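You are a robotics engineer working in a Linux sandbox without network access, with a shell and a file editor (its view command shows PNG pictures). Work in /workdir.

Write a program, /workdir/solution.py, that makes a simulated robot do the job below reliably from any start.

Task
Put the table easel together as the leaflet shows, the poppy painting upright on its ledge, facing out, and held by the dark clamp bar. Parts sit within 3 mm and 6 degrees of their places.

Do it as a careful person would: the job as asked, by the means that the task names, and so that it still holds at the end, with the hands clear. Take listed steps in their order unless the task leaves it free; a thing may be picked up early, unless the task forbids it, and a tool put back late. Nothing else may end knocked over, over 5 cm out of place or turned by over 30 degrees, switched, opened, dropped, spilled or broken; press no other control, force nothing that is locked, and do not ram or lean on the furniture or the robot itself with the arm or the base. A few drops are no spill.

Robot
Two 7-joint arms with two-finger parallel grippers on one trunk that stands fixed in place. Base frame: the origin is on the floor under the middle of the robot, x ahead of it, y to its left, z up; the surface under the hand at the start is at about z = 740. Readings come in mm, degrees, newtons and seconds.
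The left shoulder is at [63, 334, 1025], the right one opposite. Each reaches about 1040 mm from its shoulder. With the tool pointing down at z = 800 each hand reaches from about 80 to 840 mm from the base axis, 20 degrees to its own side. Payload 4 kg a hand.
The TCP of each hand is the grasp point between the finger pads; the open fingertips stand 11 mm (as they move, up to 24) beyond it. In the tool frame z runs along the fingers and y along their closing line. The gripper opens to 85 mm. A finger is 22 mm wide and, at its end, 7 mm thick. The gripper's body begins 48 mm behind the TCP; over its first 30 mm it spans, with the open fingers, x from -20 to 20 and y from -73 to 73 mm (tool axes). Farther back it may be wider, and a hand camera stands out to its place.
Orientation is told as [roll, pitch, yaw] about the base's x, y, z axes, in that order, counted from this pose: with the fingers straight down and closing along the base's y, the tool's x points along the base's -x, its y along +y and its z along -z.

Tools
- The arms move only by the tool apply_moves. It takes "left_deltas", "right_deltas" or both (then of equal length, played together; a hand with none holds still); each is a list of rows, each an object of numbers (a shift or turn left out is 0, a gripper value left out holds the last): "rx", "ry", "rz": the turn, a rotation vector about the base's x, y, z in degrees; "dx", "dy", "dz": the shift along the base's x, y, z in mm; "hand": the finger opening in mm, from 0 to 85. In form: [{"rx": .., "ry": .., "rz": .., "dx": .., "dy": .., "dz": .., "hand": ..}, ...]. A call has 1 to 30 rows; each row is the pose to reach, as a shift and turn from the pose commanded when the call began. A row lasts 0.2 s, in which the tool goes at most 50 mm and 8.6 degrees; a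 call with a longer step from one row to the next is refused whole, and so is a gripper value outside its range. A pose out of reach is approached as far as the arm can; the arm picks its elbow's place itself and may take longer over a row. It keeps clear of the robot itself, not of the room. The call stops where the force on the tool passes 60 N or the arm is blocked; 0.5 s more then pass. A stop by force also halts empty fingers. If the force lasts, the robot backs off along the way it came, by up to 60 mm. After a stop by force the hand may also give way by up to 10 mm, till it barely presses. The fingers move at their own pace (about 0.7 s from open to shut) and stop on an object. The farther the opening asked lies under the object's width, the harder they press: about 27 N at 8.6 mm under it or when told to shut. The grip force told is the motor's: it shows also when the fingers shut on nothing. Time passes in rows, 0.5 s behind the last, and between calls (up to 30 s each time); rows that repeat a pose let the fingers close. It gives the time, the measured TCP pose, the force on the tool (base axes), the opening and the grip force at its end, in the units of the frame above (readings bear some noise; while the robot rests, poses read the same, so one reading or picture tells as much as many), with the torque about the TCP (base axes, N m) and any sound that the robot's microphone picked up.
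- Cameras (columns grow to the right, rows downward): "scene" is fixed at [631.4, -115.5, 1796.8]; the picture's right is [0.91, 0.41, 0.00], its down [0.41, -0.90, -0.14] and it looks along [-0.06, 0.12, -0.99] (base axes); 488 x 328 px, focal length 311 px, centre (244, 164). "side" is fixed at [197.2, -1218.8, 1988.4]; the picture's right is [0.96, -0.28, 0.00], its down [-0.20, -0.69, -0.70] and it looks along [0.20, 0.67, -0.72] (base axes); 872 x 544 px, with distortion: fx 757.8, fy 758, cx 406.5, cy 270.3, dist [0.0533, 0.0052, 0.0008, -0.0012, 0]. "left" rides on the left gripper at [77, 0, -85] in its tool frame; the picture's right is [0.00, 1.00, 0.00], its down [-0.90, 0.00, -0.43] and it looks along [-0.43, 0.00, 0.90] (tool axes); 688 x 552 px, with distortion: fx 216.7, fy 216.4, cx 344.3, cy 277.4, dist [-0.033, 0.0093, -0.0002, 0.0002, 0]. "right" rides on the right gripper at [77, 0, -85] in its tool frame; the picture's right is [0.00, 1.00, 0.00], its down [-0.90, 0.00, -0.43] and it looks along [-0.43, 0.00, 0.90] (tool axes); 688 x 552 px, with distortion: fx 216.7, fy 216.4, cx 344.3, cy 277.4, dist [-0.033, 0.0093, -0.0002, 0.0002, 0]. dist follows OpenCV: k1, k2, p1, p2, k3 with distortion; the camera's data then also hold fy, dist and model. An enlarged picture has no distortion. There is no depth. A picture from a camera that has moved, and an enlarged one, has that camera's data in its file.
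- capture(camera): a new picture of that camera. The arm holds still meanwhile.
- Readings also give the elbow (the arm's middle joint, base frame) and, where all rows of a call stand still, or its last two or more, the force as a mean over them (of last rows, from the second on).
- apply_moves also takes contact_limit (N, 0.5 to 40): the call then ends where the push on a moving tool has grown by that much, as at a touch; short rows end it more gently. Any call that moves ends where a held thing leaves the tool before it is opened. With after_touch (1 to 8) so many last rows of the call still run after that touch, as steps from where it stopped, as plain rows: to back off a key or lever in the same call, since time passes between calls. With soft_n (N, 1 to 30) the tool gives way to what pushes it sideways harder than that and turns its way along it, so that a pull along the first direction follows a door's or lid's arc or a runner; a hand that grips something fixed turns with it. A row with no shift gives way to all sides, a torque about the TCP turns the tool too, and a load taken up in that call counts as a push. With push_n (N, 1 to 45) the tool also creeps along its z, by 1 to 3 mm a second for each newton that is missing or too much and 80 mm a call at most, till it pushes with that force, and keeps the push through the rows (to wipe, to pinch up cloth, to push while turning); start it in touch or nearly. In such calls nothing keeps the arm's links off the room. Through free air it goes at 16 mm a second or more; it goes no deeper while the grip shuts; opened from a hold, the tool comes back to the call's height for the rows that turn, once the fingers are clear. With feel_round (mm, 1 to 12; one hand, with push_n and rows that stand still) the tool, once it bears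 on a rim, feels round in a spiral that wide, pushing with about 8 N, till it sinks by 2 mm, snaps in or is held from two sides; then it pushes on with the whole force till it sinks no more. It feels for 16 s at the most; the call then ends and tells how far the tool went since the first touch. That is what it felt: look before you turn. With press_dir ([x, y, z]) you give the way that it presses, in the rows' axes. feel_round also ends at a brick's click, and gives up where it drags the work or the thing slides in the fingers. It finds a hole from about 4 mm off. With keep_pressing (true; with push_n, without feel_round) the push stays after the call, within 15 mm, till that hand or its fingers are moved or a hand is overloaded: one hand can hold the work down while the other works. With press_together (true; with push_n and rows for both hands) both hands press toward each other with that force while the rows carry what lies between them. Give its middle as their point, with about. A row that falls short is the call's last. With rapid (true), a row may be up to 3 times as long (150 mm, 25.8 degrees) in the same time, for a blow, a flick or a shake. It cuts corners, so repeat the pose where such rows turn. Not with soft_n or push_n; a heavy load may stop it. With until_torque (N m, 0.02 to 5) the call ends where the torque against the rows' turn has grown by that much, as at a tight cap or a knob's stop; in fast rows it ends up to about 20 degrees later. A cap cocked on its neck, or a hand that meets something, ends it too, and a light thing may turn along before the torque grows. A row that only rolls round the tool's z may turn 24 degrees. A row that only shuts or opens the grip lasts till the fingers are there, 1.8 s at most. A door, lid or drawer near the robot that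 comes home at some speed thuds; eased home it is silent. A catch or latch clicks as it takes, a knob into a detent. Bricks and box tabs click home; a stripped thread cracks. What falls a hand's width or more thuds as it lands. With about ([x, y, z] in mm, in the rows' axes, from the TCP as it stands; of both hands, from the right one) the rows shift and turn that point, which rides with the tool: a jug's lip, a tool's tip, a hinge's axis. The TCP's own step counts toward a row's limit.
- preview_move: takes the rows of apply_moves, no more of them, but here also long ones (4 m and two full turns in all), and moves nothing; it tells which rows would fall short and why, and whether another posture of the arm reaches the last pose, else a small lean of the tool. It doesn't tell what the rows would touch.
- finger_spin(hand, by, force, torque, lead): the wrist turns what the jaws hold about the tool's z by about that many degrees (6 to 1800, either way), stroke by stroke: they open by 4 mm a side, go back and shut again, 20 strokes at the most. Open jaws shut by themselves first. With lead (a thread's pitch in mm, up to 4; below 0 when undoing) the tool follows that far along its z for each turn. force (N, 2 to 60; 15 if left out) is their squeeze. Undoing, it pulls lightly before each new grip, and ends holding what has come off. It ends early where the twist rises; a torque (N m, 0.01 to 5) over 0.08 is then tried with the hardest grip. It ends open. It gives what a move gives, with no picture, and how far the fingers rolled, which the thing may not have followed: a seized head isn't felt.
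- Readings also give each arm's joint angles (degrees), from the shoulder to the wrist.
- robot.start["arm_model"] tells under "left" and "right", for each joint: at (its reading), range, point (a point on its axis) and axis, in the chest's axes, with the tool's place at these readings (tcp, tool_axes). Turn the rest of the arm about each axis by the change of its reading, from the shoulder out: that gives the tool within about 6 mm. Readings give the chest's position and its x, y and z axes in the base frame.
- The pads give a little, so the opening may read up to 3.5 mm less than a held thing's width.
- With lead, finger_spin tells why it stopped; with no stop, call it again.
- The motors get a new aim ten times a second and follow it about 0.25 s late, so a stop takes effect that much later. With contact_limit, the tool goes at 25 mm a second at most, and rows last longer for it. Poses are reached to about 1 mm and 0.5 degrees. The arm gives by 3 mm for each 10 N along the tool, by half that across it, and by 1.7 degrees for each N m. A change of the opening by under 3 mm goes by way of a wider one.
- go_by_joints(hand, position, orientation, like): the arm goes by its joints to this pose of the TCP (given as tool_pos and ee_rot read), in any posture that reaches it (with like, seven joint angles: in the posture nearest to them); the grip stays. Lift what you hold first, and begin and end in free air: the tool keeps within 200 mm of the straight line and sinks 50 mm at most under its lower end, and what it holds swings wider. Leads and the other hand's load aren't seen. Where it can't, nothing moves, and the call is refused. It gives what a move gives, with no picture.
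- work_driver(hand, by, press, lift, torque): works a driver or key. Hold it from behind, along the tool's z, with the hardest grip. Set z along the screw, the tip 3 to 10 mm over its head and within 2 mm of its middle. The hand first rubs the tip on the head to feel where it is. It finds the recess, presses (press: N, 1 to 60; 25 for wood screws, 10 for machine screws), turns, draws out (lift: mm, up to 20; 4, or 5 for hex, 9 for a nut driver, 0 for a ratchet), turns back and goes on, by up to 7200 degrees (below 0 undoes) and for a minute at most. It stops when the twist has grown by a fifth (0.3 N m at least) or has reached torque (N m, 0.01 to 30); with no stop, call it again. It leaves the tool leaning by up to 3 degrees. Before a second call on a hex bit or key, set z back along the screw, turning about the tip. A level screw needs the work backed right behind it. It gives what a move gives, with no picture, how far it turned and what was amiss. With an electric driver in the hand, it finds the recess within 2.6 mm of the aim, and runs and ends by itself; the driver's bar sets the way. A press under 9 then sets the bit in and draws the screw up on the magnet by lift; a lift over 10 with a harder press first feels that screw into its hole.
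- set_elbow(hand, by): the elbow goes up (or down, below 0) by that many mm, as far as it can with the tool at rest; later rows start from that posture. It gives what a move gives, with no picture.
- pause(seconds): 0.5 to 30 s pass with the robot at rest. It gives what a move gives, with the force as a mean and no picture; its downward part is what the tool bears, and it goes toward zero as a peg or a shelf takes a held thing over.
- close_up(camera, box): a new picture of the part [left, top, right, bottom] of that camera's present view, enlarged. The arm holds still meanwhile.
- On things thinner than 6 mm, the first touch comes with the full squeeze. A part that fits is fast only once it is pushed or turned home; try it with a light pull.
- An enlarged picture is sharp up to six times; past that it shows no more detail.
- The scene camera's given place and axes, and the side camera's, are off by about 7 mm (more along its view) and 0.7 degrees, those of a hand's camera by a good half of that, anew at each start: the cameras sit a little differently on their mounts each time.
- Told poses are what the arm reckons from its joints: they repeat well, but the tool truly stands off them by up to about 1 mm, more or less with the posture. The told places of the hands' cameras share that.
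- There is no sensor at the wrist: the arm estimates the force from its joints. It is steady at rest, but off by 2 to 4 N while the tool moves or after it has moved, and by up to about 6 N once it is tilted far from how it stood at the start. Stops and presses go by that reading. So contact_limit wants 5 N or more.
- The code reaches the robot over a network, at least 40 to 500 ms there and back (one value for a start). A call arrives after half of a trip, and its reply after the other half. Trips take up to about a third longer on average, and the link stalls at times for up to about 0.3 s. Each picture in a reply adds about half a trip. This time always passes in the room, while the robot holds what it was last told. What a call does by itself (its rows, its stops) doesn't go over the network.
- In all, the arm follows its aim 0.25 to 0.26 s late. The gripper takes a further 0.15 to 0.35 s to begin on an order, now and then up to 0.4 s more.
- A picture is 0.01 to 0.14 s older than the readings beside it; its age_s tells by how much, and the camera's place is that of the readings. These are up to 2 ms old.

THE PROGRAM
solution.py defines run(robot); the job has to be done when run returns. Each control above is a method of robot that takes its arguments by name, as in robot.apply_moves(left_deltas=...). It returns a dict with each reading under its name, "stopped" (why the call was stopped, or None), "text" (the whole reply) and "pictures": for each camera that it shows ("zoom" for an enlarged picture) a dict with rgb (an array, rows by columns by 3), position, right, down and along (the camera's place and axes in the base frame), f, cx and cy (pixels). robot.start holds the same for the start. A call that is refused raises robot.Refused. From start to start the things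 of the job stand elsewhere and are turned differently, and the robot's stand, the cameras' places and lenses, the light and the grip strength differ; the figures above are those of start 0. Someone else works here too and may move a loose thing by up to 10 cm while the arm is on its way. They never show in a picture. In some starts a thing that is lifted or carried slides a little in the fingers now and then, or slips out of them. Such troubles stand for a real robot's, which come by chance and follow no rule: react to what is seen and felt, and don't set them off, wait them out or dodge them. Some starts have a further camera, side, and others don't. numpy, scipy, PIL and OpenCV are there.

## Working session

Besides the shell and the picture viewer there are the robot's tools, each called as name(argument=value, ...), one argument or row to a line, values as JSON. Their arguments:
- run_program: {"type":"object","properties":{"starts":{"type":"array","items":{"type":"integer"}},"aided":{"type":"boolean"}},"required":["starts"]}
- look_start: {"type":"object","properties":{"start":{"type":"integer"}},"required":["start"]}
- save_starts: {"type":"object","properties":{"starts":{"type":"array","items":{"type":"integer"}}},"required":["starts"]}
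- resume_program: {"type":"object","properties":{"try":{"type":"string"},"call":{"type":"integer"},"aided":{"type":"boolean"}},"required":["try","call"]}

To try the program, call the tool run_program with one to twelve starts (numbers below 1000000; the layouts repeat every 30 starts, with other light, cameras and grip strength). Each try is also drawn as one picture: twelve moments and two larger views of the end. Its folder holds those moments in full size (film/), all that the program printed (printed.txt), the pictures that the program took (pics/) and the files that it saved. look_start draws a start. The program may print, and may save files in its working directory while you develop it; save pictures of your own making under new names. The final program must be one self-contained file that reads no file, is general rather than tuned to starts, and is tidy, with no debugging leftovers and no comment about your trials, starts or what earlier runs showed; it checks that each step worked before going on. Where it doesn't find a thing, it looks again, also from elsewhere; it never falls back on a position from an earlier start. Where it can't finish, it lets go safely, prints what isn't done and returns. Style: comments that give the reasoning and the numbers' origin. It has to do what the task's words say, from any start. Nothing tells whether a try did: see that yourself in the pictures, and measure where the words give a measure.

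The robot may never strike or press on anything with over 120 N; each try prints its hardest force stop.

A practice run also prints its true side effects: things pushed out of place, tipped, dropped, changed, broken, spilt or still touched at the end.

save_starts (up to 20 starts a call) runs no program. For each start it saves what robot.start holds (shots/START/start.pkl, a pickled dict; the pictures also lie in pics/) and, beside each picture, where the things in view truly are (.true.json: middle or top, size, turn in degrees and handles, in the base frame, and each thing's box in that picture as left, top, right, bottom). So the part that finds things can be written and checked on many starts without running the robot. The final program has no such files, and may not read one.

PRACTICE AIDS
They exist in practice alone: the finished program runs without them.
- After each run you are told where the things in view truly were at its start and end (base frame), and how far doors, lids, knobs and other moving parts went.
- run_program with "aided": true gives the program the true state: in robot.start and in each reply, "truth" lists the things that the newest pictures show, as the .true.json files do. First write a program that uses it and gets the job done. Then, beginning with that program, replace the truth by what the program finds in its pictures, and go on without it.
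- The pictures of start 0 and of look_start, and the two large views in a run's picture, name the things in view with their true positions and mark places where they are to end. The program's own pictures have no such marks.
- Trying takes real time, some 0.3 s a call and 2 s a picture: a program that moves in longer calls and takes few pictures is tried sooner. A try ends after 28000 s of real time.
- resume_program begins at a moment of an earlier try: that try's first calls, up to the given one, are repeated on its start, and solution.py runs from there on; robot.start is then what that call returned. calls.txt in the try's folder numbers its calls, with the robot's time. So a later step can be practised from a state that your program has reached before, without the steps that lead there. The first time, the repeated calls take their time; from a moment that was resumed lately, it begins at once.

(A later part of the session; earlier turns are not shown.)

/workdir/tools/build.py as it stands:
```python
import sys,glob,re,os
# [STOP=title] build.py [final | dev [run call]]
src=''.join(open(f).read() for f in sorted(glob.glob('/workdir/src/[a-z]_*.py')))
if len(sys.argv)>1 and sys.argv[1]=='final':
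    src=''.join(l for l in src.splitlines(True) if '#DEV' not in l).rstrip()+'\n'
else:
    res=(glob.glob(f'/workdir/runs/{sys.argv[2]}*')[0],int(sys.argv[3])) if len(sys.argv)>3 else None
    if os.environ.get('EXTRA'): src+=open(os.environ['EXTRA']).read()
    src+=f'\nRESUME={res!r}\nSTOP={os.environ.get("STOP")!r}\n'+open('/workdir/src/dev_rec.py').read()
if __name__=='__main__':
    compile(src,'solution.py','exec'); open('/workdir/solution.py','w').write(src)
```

```bash
cd /workdir && for s in 54 29 42 25 41; do echo == $s; grep -nE "^The|scoop|found|grasp painting|aside|front|pick|Not done" runs/036_start$s/dev.txt | awk '/gremlin/{f=1} f' | cut -c1-200 | head -40; done
```

```text
== 54
392:The gremlin drops painting after 26 [ 612. -324.  883.]
395:The painting: it slipped out of the fingers.
413:found painting [ 688.25 -325.8   762.71] [ 110.98    0.28 -139.7 ] (0.93, 496) err [0.25 0.2  0.71]
418:front painting [ 688.09 -325.77  762.45] [ -1.83 102.93   0.25] (0.99, 244) err [0.09 0.23 0.45]
423:scoop 2 1 (np.float64(4.0), array([  0.  , -99.15,  40.  ]))
428:The painting: the fingers shut to 0 mm, not 10.
437:front painting [ 689.72 -314.6   762.43] [ -0.03 103.42  -0.25] (0.78, 248) err [-3.28 -0.6   1.43]
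442:scoop 2 1 (np.float64(4.0), array([  0.  , -99.15,  40.  ]))
447:The painting: the fingers shut to 0 mm, not 10.
467:found painting [ 699.52 -299.42  760.61] [  2.01 104.78  -3.34] (1.0, 496) err [ 1.52 -0.42  0.61]
492:found top rail NOT FOUND
548:found top rail NOT FOUND
633:found top rail NOT FOUND
638:front painting [ 701.8  -298.58  761.73] [  2.1  106.09  -4.79] (0.79, 243) err [3.8  0.42 1.73]
642:scoop 0 None False
643:scoop 0 None False
644:scoop 0 None False
645:scoop 0 None False
646:The painting: there is no way to take it.
673:found top rail NOT FOUND
731:found top rail NOT FOUND
816:found top rail NOT FOUND
821:front painting [ 702.37 -298.86  761.42] [  2.06 106.01  -4.54] (0.78, 243) err [4.37 0.14 1.42]
825:scoop 0 None False
826:scoop 0 None False
827:scoop 0 None False
828:scoop 0 None False
829:The painting: there is no way to take it.
856:found top rail NOT FOUND
914:found top rail NOT FOUND
999:found top rail NOT FOUND
1004:front painting [ 702.32 -298.58  761.07] [  2.1  105.95  -4.92] (0.79, 245) err [4.32 0.42 1.07]
1008:scoop 0 None False
1009:scoop 0 None False
1010:scoop 0 None False
1011:scoop 0 None False
1012:The painting: there is no way to take it.
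1039:found top rail NOT FOUND
1097:found top rail NOT FOUND
1182:found top rail [ 570.73 -695.37  769.26] [-95.99  80.19  47.76] (0.82, 155) err [ -82.27 -395.37   14.26]
== 29
311:The gremlin drops painting after 58 [ 514. -224.  913.]
314:The painting: it slipped out of the fingers.
332:found painting [ 578.42 -223.74  762.19] [-112.81   -0.61  139.99] (1.0, 488) err [2.42 1.26 2.19]
337:front painting [ 579.49 -223.51  762.61] [  0.09 102.71   0.33] (0.87, 219) err [3.49 1.49 2.61]
344:scoop 2 1 (np.float64(4.0), array([  0.  , -99.15,  40.  ]))
349:The painting: the fingers shut to 0 mm, not 10.
359:front painting [ 581.21 -215.4   764.42] [  1.83 103.22  -1.18] (0.71, 216) err [ 2.21 -0.4   5.42]
364:scoop 4 3 (np.float64(0.5), array([  0.  , -99.15,  80.  ]))
369:The painting: the fingers shut to 0 mm, not 10.
379:front painting [ 582.74 -207.54  763.48] [  1.83 103.02  -0.39] (0.71, 222) err [ 2.74 -1.54  4.48]
384:scoop 2 1 (np.float64(4.0), array([  0.  , -99.15,  40.  ]))
389:The painting: the fingers shut to 0 mm, not 10.
399:front painting [ 584.54 -199.36  764.03] [  3.04 103.2   -2.66] (0.71, 218) err [ 2.54 -0.36  5.03]
404:scoop 4 3 (np.float64(0.5), array([  0.  , -99.15,  80.  ]))
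409:The painting: the fingers shut to 0 mm, not 10.
426:found base NOT FOUND
439:found painting [ 583.85 -178.65  759.83] [-114.83    2.08  136.59] (1.0, 488) err [1.85 1.35 0.83]
455:found base [469.94  25.   768.48] [  -0.29   -1.41 -178.68] (0.97, 144) err [-0.06 -1.    1.48]
460:front painting [ 583.21 -179.1   760.28] [ 1.7  98.66 -1.6 ] (1.0, 223) err [1.21 0.9  1.28]
465:scoop 1 0 (np.float64(4.0), array([  0.  , -99.15,  40.  ]))
== 42
308:The gremlin drops painting after 17 [ 612. -174.  874.]
311:The painting: it slipped out of the fingers.
329:found painting [ 676.66 -171.73  761.54] [ -0.37 101.69   0.4 ] (1.0, 496) err [0.66 0.27 1.54]
334:front painting [ 675.57 -172.45  761.13] [-0.14 98.92  0.68] (0.99, 247) err [-0.43 -0.45  1.13]
339:scoop 1 0 (np.float64(4.0), array([  0.  , -99.15,  40.  ]))
== 25
316:The gremlin drops painting after 65 [ 465. -176.  917.]
319:The painting: it slipped out of the fingers.
329:found painting [ 465.41 -176.4   808.12] [ 0.02  0.09 -0.07] (0.95, 398) err [ 0.41 -0.4   0.12]
334:front painting [ 465.56 -176.15  807.93] [-0.02  0.01 -0.07] (1.0, 160) err [ 0.56 -0.15 -0.07]
337:grasp painting 3 6 2
338:pick painting [ 465.58 -176.3   807.98] [-0.17  0.03 -0.07] (0.98, 152) err [ 0.58 -0.3  -0.02]
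345:   REFUSED go_by_joints it found no way there; nothing moved
346:   REFUSED go_by_joints it found no way there; nothing moved
347:   REFUSED go_by_joints it found no way there; nothing moved
348:   REFUSED go_by_joints it found no way there; nothing moved
350:   REFUSED go_by_joints it found no way there; nothing moved
351:   REFUSED go_by_joints it found no way there; nothing moved
352:   REFUSED go_by_joints it found no way there; nothing moved
353:   REFUSED go_by_joints it found no way there; nothing moved
355:   REFUSED go_by_joints it found no way there; nothing moved
356:   REFUSED go_by_joints it found no way there; nothing moved
357:   REFUSED go_by_joints it found no way there; nothing moved
358:   REFUSED go_by_joints it found no way there; nothing moved
359:The painting: there is no way to its place.
377:found painting [ 464.9  -176.43  808.09] [0.04 0.06 0.06] (0.95, 398) err [-0.1  -0.43  0.09]
379:front painting [ 465.37 -176.35  808.09] [-0.02 -0.    0.02] (1.0, 158) err [ 0.37 -0.35  0.09]
387:grasp painting 3 6 4
388:pick painting [ 465.29 -176.31  808.25] [-0.25  0.05  0.07] (0.94, 187) err [ 0.29 -0.31  0.25]
== 41
327:The gremlin drops painting after 6 [ 465. -275.  862.]
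330:The painting: it slipped out of the fingers.
384:found painting NOT FOUND
403:found painting [ 465.37 -273.22  808.68] [ -0.21  -0.01 179.59] (0.94, 433) err [0.37 0.78 0.68]
408:front painting [ 465.49 -273.25  808.22] [ 0.05 -0.15 -0.41] (1.0, 178) err [0.49 0.75 0.22]
412:grasp painting 3 6 4
413:pick painting [ 465.21 -273.25  808.06] [-0.04 -0.02 -0.26] (0.94, 202) err [0.21 0.75 0.06]
```

```bash
cd /workdir && ls runs/036_start54 runs/036_start54/film | head -40; cat src/dev_rec.py
```

```text
runs/036_start54:
calls.txt
dev.txt
film
film.png
log.pkl
pics
printed.txt
solution.py
states.pkl

runs/036_start54/film:
00_0s.png
01_31s.png
02_73s.png
03_134s.png
04_221s.png
05_277s.png
06_388s.png
07_484s.png
08_715s.png
09_929s.png
10_1241s.png
11_1316s.png
import pickle, time, os, sys, traceback
np.set_printoptions(precision=2, suppress=True, linewidth=220)
class DEV:
    draw = None
    last = None
    @staticmethod
    def fitted(views, guesses, others, sightings, H):
        DEV.last = (views, guesses, others, sightings, H, [v.camera for v in views], [v.jitter for v in views])
    @staticmethod
    def show(tag):
        if DEV.draw: DEV.draw(tag)
    @staticmethod
    def compare(part, seen=None, tag=''):
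        if part.pose is None: print(tag, part.name, 'NOT FOUND'); return
        T = seen.pose if seen else part.pose
        c = apply(T, part.shape.middle)
        cands = [t for t in (DEV.rec.truth or []) if t['name'].endswith(part.name)]
        t = min(cands, key=lambda t: np.linalg.norm(c - t['centre']), default=None)
        print(tag, part.name, c, rotvec(T[:3, :3]), seen and (round(float(seen.support), 2), int(seen.samples)), 'err', t and c - t['centre'])
    @staticmethod
    def scene(views, bench):
        if DEV.draw:
            DEV.last = (views, [Guess(s, T, 0, 0) for s, T in bench.things()], [], [Sighting(T, 0, 0) for s, T in bench.things()], None, [v.camera for v in views], None)
            DEV.draw('scene')
def log(*a, **k): print(*a, **k)
class Rec:
    def __init__(s, robot, old=None):
        s.robot = robot; s.Refused = robot.Refused; s.old = old
        s.start = old['calls'][0][2] if old else robot.start
        s.n = 0; s.states = {}; s.state = old['state'] if old else None; s.h = 'left'
        if RESUME and not old:
            s.state = pickle.load(open(RESUME[0] + '/states.pkl', 'rb'))[RESUME[1]]
            s.start = {**s.state['start'], **{k: v for k, v in s.start.items() if k not in ('pictures', 'arm_model')}}
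        if s.state: s.n = s.state['n']; s.states[s.n] = s.state
        s.calls = [('start', {}, s.start)]; s.truth = s.start.get('truth')
        DEV.rec = s
    def __getattr__(s, name):
        def call(**kw):
            if s.old:
                if len(s.calls) >= len(s.old['calls']): raise SystemExit('log ends')
                n0, kw0, r = s.old['calls'][len(s.calls)]
                if n0 != name: raise SystemExit(f'replay differs at {s.n+1}: {n0} / {name}')
            else:
                try: r = getattr(s.robot, name)(**kw)
                except s.Refused as e: r = str(e)
            s.calls.append((name, kw, r))
            if isinstance(r, str): print('   REFUSED', name, r); raise s.Refused(r)
            s.n += 1
            s.truth = r.get('truth') or s.truth
            if 'fall short' in r.get('text', '') and name == 'preview_move': print('   PREVIEW', r['text'][:200])
            if 'clock' in r:
                h = kw.get('hand') or ('left' if 'left_deltas' in kw else 'right' if 'right_deltas' in kw else s.h); s.h = h
                extra = [l for l in r['text'].split('\n') if not l.startswith(('left_', 'right_', 'chest', 'clock', 'left joints', 'right joints'))]
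                print(f'   #{s.n} t={r["clock"]} {h[0]}', name[:5], r[h+'_tool_pos'], r[h+'_ee_rot'], 'F', r[h+'_contact_force'], 'o', r[h+'_opening'], r[h+'_gripper_force'], 'J', [int(a) for a in r[h+'_joint angles']], {k: v for k, v in kw.items() if k in ('contact_limit', 'push_n', 'soft_n')} or '', *extra)
            return r
        return call
def _checkpoint(w):
    start = {**DEV.rec.start, **w.hands[0].readings, 'pictures': {k: DEV.rec.start['pictures'][k] for k in ('left', 'right')}}
    DEV.rec.states[DEV.rec.n] = dict(n=DEV.rec.n, start=start, parts=[(None if p.pose is None else p.pose.copy(), p.place) for p in w.parts],
        hands=[(h.mount, h.aim, h.load and w.parts.index(h.load), h.hold) for h in w.hands])
    print('CHECKPOINT', DEV.rec.n, 'cpu', round(time.process_time()))
_survey, _put_in = Work.survey, Work.put_in
def _dev_survey(w):
    st = DEV.rec.state
    if not st:
        _survey(w); _checkpoint(w); return
    for p, (T, f) in zip(w.parts, st['parts']): p.pose, p.place = T, (f if np.ndim(f) else inv(st["parts"][1][0]) @ T if f else None)
    for h, (m, a, l, hold) in zip(w.hands, st['hands']): h.mount, h.aim, h.load, h.hold = m, a, l and w.parts[l], hold
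def _dev_put_in(w, step, **k):
    _put_in(w, step, **k); _checkpoint(w)
    if STOP and step.title.startswith(STOP): raise SystemExit
Work.survey, Work.put_in = _dev_survey, _dev_put_in
_run = run
def run(robot):
    offline = 'offline' in vars(type(robot))
    rec = Rec(robot, robot.offline if offline else None)
    t0 = time.time()
    real = sys.stdout
    if not offline: sys.stdout = open('dev.txt', 'w')
    try: _run(rec)
    except SystemExit as e: print(e)
    except Exception: traceback.print_exc(file=sys.stdout)
    finally:
        print('cpu', round(time.process_time()), 'real', round(time.time() - t0))
        if not offline:
            for name, data in (('log.pkl', dict(calls=rec.calls, state=rec.state)), ('states.pkl', rec.states)):
                with open(name, 'wb') as f: pickle.dump(data, f)
            sys.stdout.close(); sys.stdout = real
            print(''.join(l for l in open('dev.txt') if l.startswith(('The ', 'cpu', 'Not', 'Trace')))[-500:])
```

```bash
cd /workdir && sed -n 418,448p runs/036_start54/dev.txt | cut -c1-260; echo; sed -n 334,350p runs/036_start42/dev.txt | cut -c1-260
```

```text
front painting [ 688.09 -325.77  762.45] [ -1.83 102.93   0.25] (0.99, 244) err [0.09 0.23 0.45]
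poppies 0.2950875987633116 70.43655413271246
   #283 t=559.6 r apply [437.6, -404.6, 1088.2] [0.0, 0.2, 90.2] F [-0.4, -0.2, -0.2] o 9.9 0.0 J [-32, 11, -27, 86, 5, 82, -84] 
   #284 t=561.8 r apply [437.6, -404.6, 1088.0] [0.0, 0.2, 90.2] F [-0.8, -0.1, -0.2] o 84.9 0.0 J [-32, 11, -27, 86, 5, 82, -84] 
   #286 t=569.4 r apply [671.4, -438.7, 828.0] [-55.0, -0.2, -178.7] F [0.2, -1.3, 1.1] o 25.7 0.0 J [-38, 85, -51, 24, 0, 99, 20] 
scoop 2 1 (np.float64(4.0), array([  0.  , -99.15,  40.  ]))
   #287 t=572.1 r apply [671.3, -438.6, 785.2] [-55.0, -0.2, -178.7] F [0.6, -1.7, 1.5] o 25.7 0.0 J [-37, 89, -49, 23, 1, 98, 23] {'contact_limit': 10}
   #288 t=578.8 r apply [670.4, -390.1, 858.7] [-55.0, -0.1, -178.7] F [0.2, -1.7, 0.6] o 25.7 0.0 J [-39, 79, -53, 38, 0, 90, 16] 
   #289 t=584.8 r apply [668.4, -316.2, 906.1] [-30.1, -0.1, -178.9] F [0.8, -2.1, 1.1] o 25.7 0.1 J [-30, 59, -45, 56, 8, 75, 1] 
   #290 t=586.5 r apply [668.4, -316.3, 906.1] [-30.1, -0.1, -178.9] F [0.5, -2.4, 0.7] o 0.0 22.4 J [-30, 59, -45, 56, 8, 75, 1] 
The painting: the fingers shut to 0 mm, not 10.
   #291 t=588.1 r apply [668.4, -316.3, 906.1] [-30.1, -0.2, -178.9] F [0.3, -2.6, 0.6] o 9.9 0.0 J [-30, 59, -45, 56, 8, 75, 1] 
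   #293 t=592.6 r apply [604.8, -247.7, 1054.8] [-0.1, -0.2, 89.7] F [0.2, -0.4, 0.0] o 9.9 0.0 J [1, 35, -14, 57, 7, 88, -103] 
board [570.17 -84.87 747.75] 0.95 570
review base [576.58 -82.27 766.25] [0.86 0.41 0.27] (0.98, 170) err [-0.42  0.73 -0.75]
review painting [ 689.17 -316.55  764.54] [  0.14 101.08  -2.54] (0.68, 496) err [-3.83 -2.55  3.54]
review clamp bar [688.71 193.2  758.5 ] [  8.22   7.63 -93.97] (0.0, 0) err [ 0.71  0.2  -0.5 ]
review top rail [ 654.47 -298.58  753.5 ] [  -2.76    1.8  -177.64] (0.82, 28) err [ 1.47  1.42 -1.5 ]
   #297 t=599.0 r apply [516.0, -239.1, 864.5] [-7.0, 0.2, 89.9] F [0.4, -0.7, 0.4] o 9.9 0.1 J [2, 30, -13, 105, 13, 39, -114] 
front painting [ 689.72 -314.6   762.43] [ -0.03 103.42  -0.25] (0.78, 248) err [-3.28 -0.6   1.43]
poppies 0.2785984197870148 72.87916152897657
   #300 t=603.5 r apply [437.1, -404.7, 1087.8] [-0.3, -0.1, 89.9] F [0.0, 1.0, 0.2] o 9.9 0.0 J [-20, 10, -11, 87, 1, 82, -80] 
   #301 t=605.7 r apply [437.1, -404.6, 1087.7] [-0.2, -0.1, 89.9] F [0.2, 1.0, -0.1] o 85.2 0.0 J [-20, 10, -11, 87, 1, 82, -80] 
   #303 t=613.0 r apply [670.1, -426.7, 827.1] [-54.9, -0.1, 179.9] F [0.2, -0.7, 0.7] o 26.0 0.0 J [-38, 81, -38, 33, -11, 93, 23] 
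scoop 2 1 (np.float64(4.0), array([  0.  , -99.15,  40.  ]))
   #304 t=615.7 r apply [669.9, -426.9, 784.3] [-54.9, -0.2, 179.9] F [0.3, -1.4, 1.5] o 26.0 0.0 J [-38, 85, -38, 31, -10, 92, 26] {'contact_limit': 10}
   #305 t=622.4 r apply [670.3, -378.9, 858.8] [-54.8, -0.1, 179.9] F [1.0, -2.3, -0.2] o 26.0 0.0 J [-37, 75, -39, 43, -13, 86, 21] 
   #306 t=628.4 r apply [670.1, -304.5, 906.0] [-30.2, -0.2, 179.7] F [-0.7, -1.5, 1.5] o 26.0 0.1 J [-24, 55, -31, 58, -4, 73, 6] 
   #307 t=630.1 r apply [669.8, -304.3, 906.0] [-30.1, 0.0, 179.8] F [0.8, -0.7, -0.1] o 0.0 22.3 J [-24, 55, -31, 58, -4, 73, 6] 
The painting: the fingers shut to 0 mm, not 10.
   #308 t=631.7 r apply [669.8, -304.3, 905.9] [-30.1, 0.0, 179.8] F [0.9, -1.1, -0.1] o 9.9 0.1 J [-24, 55, -31, 58, -4, 73, 6] 

front painting [ 675.57 -172.45  761.13] [-0.14 98.92  0.68] (0.99, 247) err [-0.43 -0.45  1.13]
poppies 0.318447268979732 70.11974110032362
   #260 t=553.6 r apply [443.6, -403.0, 1089.2] [-0.2, 0.2, -134.9] F [-0.6, 1.5, 1.2] o 10.1 0.1 J [-25, 11, -17, 85, 3, 82, 52] 
   #261 t=556.5 r apply [443.7, -403.0, 1089.1] [-0.2, 0.2, -134.9] F [-1.3, 1.0, 0.6] o 85.1 0.1 J [-24, 11, -17, 85, 3, 82, 52] 
   #263 t=563.3 r apply [656.2, -284.4, 823.7] [-54.7, -0.1, -179.5] F [-0.3, -0.4, -2.0] o 25.9 0.0 J [-28, 68, -20, 61, -33, 74, 32] 
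scoop 1 0 (np.float64(4.0), array([  0.  , -99.15,  40.  ]))
   #264 t=566.1 r apply [656.7, -284.8, 781.0] [-54.7, -0.1, -179.5] F [0.8, 1.4, 0.7] o 25.9 0.1 J [-27, 72, -20, 60, -33, 72, 35] {'contact_limit': 10}
   #265 t=572.9 r apply [657.1, -237.6, 857.5] [-54.7, -0.1, -179.4] F [-0.3, 0.0, -1.3] o 25.9 0.3 J [-25, 63, -22, 65, -34, 71, 29] 
   #266 t=579.2 r apply [655.3, -162.4, 907.0] [-30.0, -0.1, -179.7] F [-1.4, 0.6, -0.1] o 25.9 0.3 J [-4, 48, -11, 66, -23, 65, 6] 
   #267 t=581.0 r apply [655.5, -162.3, 907.4] [-30.4, 0.0, -179.7] F [-0.5, 3.2, 2.1] o 10.1 29.6 J [-4, 48, -12, 66, -23, 65, 7] 
   #268 t=583.5 r apply [655.8, -162.5, 952.3] [-29.8, -0.1, -179.7] F [1.5, -0.6, -1.6] o 10.1 30.0 J [-4, 46, -11, 62, -22, 71, 3] 
   #270 t=590.9 r apply [490.5, -38.3, 1194.2] [-79.5, 75.8, -170.5] F [-0.2, 0.3, -3.3] o 10.1 29.4 J [-32, 33, -44, 102, -74, 68, 111] 
   #271 t=594.8 r apply [485.5, -31.2, 914.5] [-89.5, 79.9, -180.0] F [1.9, 1.7, -2.5] o 10.1 29.5 J [-25, 69, -35, 107, -73, 59, 155] 
   #273 t=599.0 l apply [405.8, 175.0, 900.3] [16.6, 0.1, -154.8] F [-0.6, 1.1, -0.3] o 85.1 0.0 J [33, 15, 24, 124, -34, 36, -9] 
  moved [-0.16 -1.68  0.02  0.01  0.01 -0.18] base [575.8   64.84 767.73] [ 0.01  0.01 -0.37] (0.98, 311) err [-1.2  -0.16  0.73]
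  moved [ 0.07 -1.55  0.03 -0.02 -0.32  1.04] post [575.51 125.02 881.75] [-0.02 -0.32  0.86] (1.0, 95) err [-0.49 -0.98  0.75]
  moved [-0.47 -1.96  0.    0.29 -0.09  0.08] post [575.11   3.92 881.72] [ 0.29 -0.09 -0.11] (1.0, 131) err [-0.89 -1.08  0.72]
```

View /workdir/runs/036_start29/film.png

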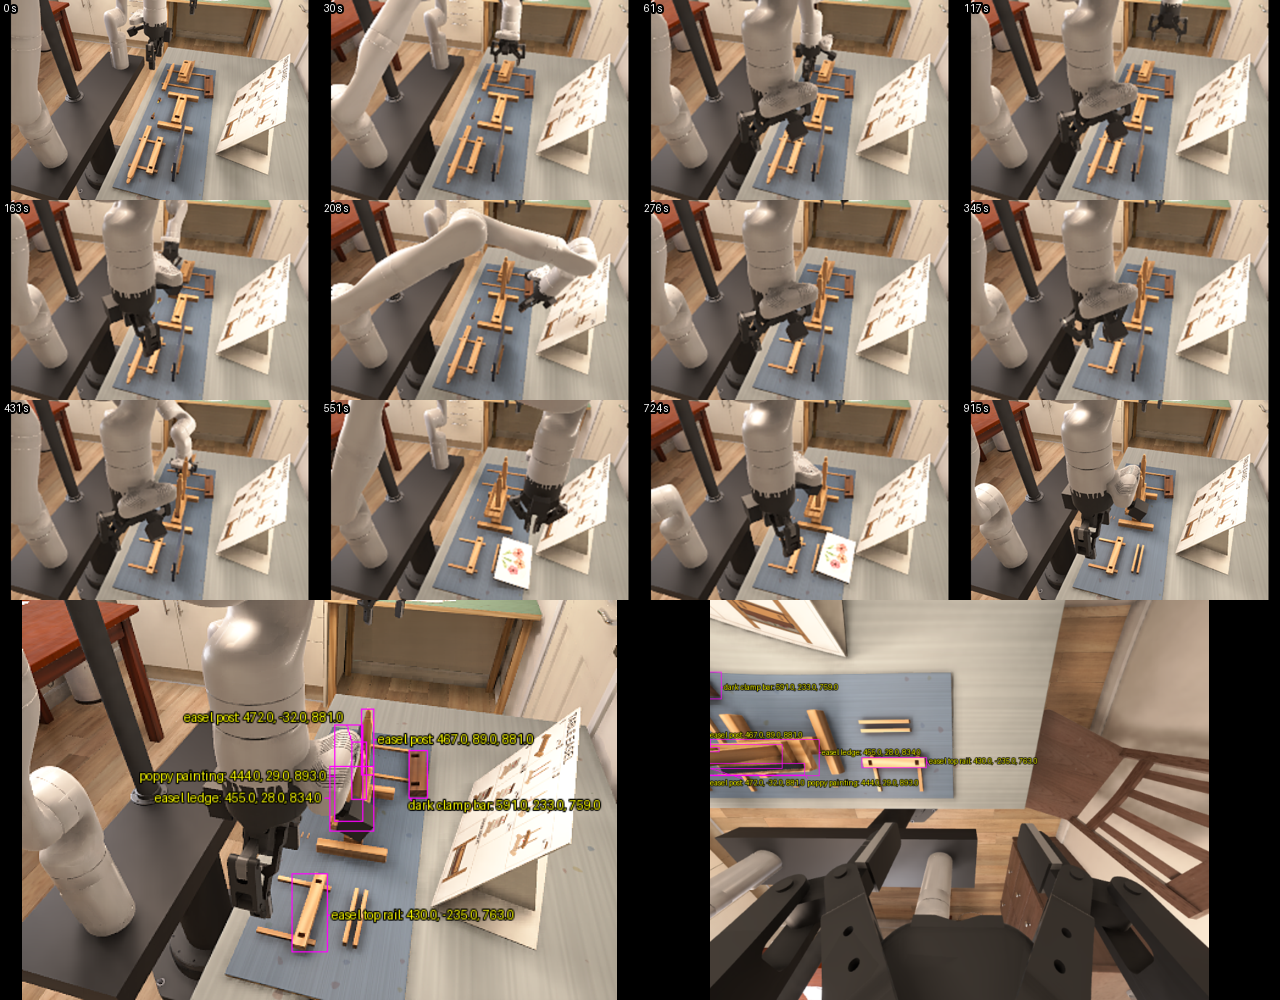

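```bash
cd /workdir && cat /tmp/slips.py; for r in runs/0[23][0-9]_*; do case $r in runs/036*) continue;; esac; n=$(grep -c "slipped" $r/dev.txt 2>/dev/null); [ "$n" != 0 ] && echo $r $(grep "slipped" $r/dev.txt | sed 's/The //; s/:.*//' | tr '\n' ','); done; grep -l scoop runs/*/dev.txt
```

```text
import glob,re,numpy as np,sys
for f in sorted(glob.glob('/workdir/runs/0*/dev.txt')):
    if f.split('/')[3][:3]<sys.argv[1]: continue
    pick=None; pend=None; out=[]
    for l in open(f):
        m=re.match(r'(pick|found) ([a-z ]+) \[(.*?)\]',l)
        if m and m[1]=='pick': pick=(m[2],np.array(m[3].split(),float))
        if 'slipped out' in l: pend=pick
        if m and m[1]=='found' and pend and m[2]==pend[0]: out.append(f"{pend[0]} {np.linalg.norm(np.array(m[3].split(),float)-pend[1]):.0f}"); pend=None
    if out or pend: print(f.split('/')[3],out,pend and pend[0]+' ?' or '')
runs/024_start0
runs/027_start0 left post,
runs/027_start1 top rail,
runs/027_start14 left post,right post,right peg,
runs/027_start3 right post,
runs/029_start0 SLIP 4 it slipped out of the fingers [ 0. -0. 45.] (array([0., 0., 0.]), -90.0, 0, [748.0, 868.0]),
runs/029_start1 SLIP 1 it slipped out of the fingers [-0. 1. 37.] (array([ 66., 1., -42.]), -92.0, 97, [746.0, 786.0]),
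runs/029_start14 SLIP 0 it slipped out of the fingers [ 0. -0. 45.] (array([0., 0., 0.]), -90.0, 0, [748.0, 868.0]),
runs/029_start3 SLIP 1 it slipped out of the fingers [-0. -0. 45.] (array([0., 0., 0.]), -90.0, 0, [748.0, 868.0]),
runs/030_start11 right post,
runs/031_start15 ledge,
runs/031_start17 left post,painting,top rail,
runs/031_start20 clamp bar,
runs/031_start22 left post,
runs/034_start16 painting,painting,
runs/034_start18 right peg,
runs/034_start27 ledge,top rail,top rail,
runs/035_start18 right post,right peg,
runs/035_start26 left post,top rail,
runs/035_start32 right post,top rail,
runs/035_start34 right post,
runs/035_start39 clamp bar,clamp bar,
runs/036_start29/dev.txt
runs/036_start42/dev.txt
runs/036_start54/dev.txtgrep: runs/024_start0/dev.txt: No such file or directory
```

```bash
cd /workdir && cp -r src src_bak036 && python3 tools/build.py final && wc solution.py && awk 'length>120{print FILENAME":"FNR": "$0}' src/[a-z]_*.py | grep -v '#DEV'; python3 -m pyflakes solution.py 2>&1 | head; python3 -m pycodestyle --version 2>&1|head -1; cat tools/sub.py; cat tools/fake.py | head -80
```

```text
  2035  13448 105483 solution.py
src/b_shapes.py:149:                     box(30, 75, -46, 46, -165, -126), box(30, 75, -8, 8, -126, -98), box(-56, -30, -16, 16, -124, -84)], spacing=5)
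src/c_vision.py:263:     second = best_of(fit(views, [guess], others, 16) + [fit(views, [guess._replace(pose=T)], others, 2)[0] for T in starts])
src/d_kin.py:60:         """The tool lifted to that height, and drawn in as it rises where the arm (735 mm to the wrist) would stretch."""
src/g_survey.py:101:         """Puts right what views from above tell poorly: a part doesn't sink in, and one that is all but level is level."""
src/i_handling.py:129:         holds = ((grasp, roomy_opening(obstacles, shape, P, grasp)) for grasp in passing_grasps(shape, upper_axis(P), new_up))
src/j_work.py:64:         """Finds the step's part, at its guess or a candidate pose, along with what carries it. Gives what isn't there."""
python3.13: No module named pyflakes
python3.13: No module named pycodestyle
def sub(p,a,b):
    p='/workdir/src/'+p; s=open(p).read(); assert s.count(a)==1,(p,a,s.count(a)); open(p,'w').write(s.replace(a,b))
def span(p,a,z,b):
    s=open('/workdir/src/'+p).read(); i=s.index(a); sub(p,s[i:s.index(z,i)],b)
# planning-only rehearsal with a kinematic stand-in for the robot: fake.py layouts...
exec(open('/workdir/tools/dev.py').read())
VERB='-v' in sys.argv
if not VERB: log=lambda *a,**k:(NOTES.append('A' if a[5] is not None else 'a') if a[0]=='aside' else None)
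DEV.compare=lambda *a,**k:None
def rest(shape,c,yaw,B):
    best=None
    pts=shape.cloud-shape.middle
    for rx in np.arange(-8,8.1,1):
        for ry in np.arange(-30,31,2):
            R=turn(z=yaw)@turn(rx,ry,0); p=apply(R,pts)+np.r_[c[:2],0]-B[:3,3]*(1,1,0)
            h=np.full(len(p),-8.0)
            for s in BOARD.solids:
                m=((p[:,:2]>s.min(0)[:2])&(p[:,:2]<s.max(0)[:2])).all(1); h[m]=np.maximum(h[m],s[:,2].max())
            z=(h-p[:,2]).max()
            if best is None or z<best[0]-1e-6: best=(z,R)
    return shift(c[0],c[1],B[2,3]+best[0])@best[1]@shift(*-shape.middle)
class Fake:
    class Refused(Exception): pass
    def __init__(s,n):
        s.start=pickle.load(open(f'/workdir/shots/{n%30}/start.pkl','rb')); s.t=0; s.calls=0; s.minroom=99; s.maxstrain=0
    def state(s,h,T,q,o=None):
        r={f'{h.name}_tool_pos':T[:3,3],f'{h.name}_ee_rot':Rotation.from_matrix((T@DOWN)[:3,:3]).as_euler('xyz',degrees=True),f'{h.name}_joint angles':q[0],'stopped':None}
        if o is not None:
            w=0
            if o==0:
                for p in s.w.parts[1:]:
                    if p.pose is None: continue
                    ys=np.arange(-h.opening/2,h.opening/2,.25); pts=np.array([(x,y,z) for x in (-10,-5,0,5,10) for z in (fingertip(h.opening-10)-.3,fingertip(h.opening)-6) for y in ys])
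                    m=p.shape.distance(apply(inv(p.pose)@T,pts))<0
                    if m.any(): w=max(w,np.ptp(pts[m,1]))
            r[f'{h.name}_opening']=o or w; r[f'{h.name}_gripper_force']=0 if o else 25
        if VERB: print('  ',h.name[0],T[:3,3].round(),r[f'{h.name}_ee_rot'].round(),q[0].round(),r.get(f'{h.name}_opening',''))
        return r
    def go(s,kw):
        h=s.w.hands['left_deltas' in kw]; rows=kw[h.name+'_deltas']; q=h.joints; good=True; last=np.zeros(6); st=0
        for r in rows:
            g=np.array([r[k] for k in('dx','dy','dz','rx','ry','rz')]); n=int(1+max(np.linalg.norm((g-last)[:3])/50,np.linalg.norm((g-last)[3:])/9))
            for i in range(1,n+1):
                T=moved(h.aim,last+(g-last)*i/n); q,ok=h.chain.solve(T,q,4); good&=ok[0]; st=max(st,h.chain.strain(q)[0])
            last=g
        return h,T,q,good,rows,st
    def apply_moves(s,**kw):
        h,T,q,good,rows,st=s.go(kw); s.t+=len(rows)*.2+1; s.calls+=1; s.maxstrain=max(s.maxstrain,st)
        if not good: NOTES.append('SHORT')
        return s.state(h,T,q,rows[-1].get('hand'))
    def preview_move(s,**kw): return {'text':'' if s.go(kw)[3] else 'fall short'}
    def go_by_joints(s,hand,position,orientation,like):
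        h=s.w.hands[hand=='left']; s.t+=6; NOTES.append('gbj')
        return s.state(h,pose(Rotation.from_euler('xyz',orientation,degrees=True).as_matrix(),position)@DOWN,np.array([like]))
def fit(views,guesses,*a): return [Sighting(g.pose,1.0,500) for g in guesses]
def shows_poppies(*a): return True
class V: hand=None; camera=np.eye(4); place=staticmethod(lambda:0)
class W(Work):
    def view(s,*a): return V
    def find_base(s,v): s.base.pose=s.true[s.base]
    def lose(s,p): s.true[p]=p.pose; Work.lose(s,p)
    def align_board(s,v): s.board.pose=s.true[s.board]
    def review(s,*a): return False
    def search(s,p,*a): p.pose=s.true[p]
    def face(s,*a):
        r=Work.face(s,*a)
        if not r and s.painting.pose is not None: NOTES.append('NOFACE')
        return r
    def steady(s,h):
        r=Work.steady(s,h)
        if not r: NOTES.append('NOSTEADY')
        return r
    def put_in(s,step,**k): NOTES.append('|'+''.join(x[:2] for x in step.title.split())); _put_in(s,step,**k)
    def survey(s): _survey(s)
class R: n=0
DEV.rec=R
for n in [int(a) for a in sys.argv[1:] if a.isdigit()]:
    NOTES=[]; f=Fake(n); w=f.w=W(f); t=truth(n); t0=time.time()
    get=lambda name:[x for x in t if x['name'].endswith(name)][0]
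    E=shift(*get('base')['centre'][:2],748); B=shift(-5)@E
    w.true={w.base:E,w.board:B,w.painting:E@shift(40,-240)}
    for k,sd in enumerate((1,-1)):
        w.true[w.posts[k]]=E@shift(-105,125*sd,15)@turn(x=-90*sd); w.true[w.pegs[k]]=E@shift(-110,51*sd,7)@turn(z=90-90*sd)
    for p in (w.ledge,w.clamp,w.rail):
```

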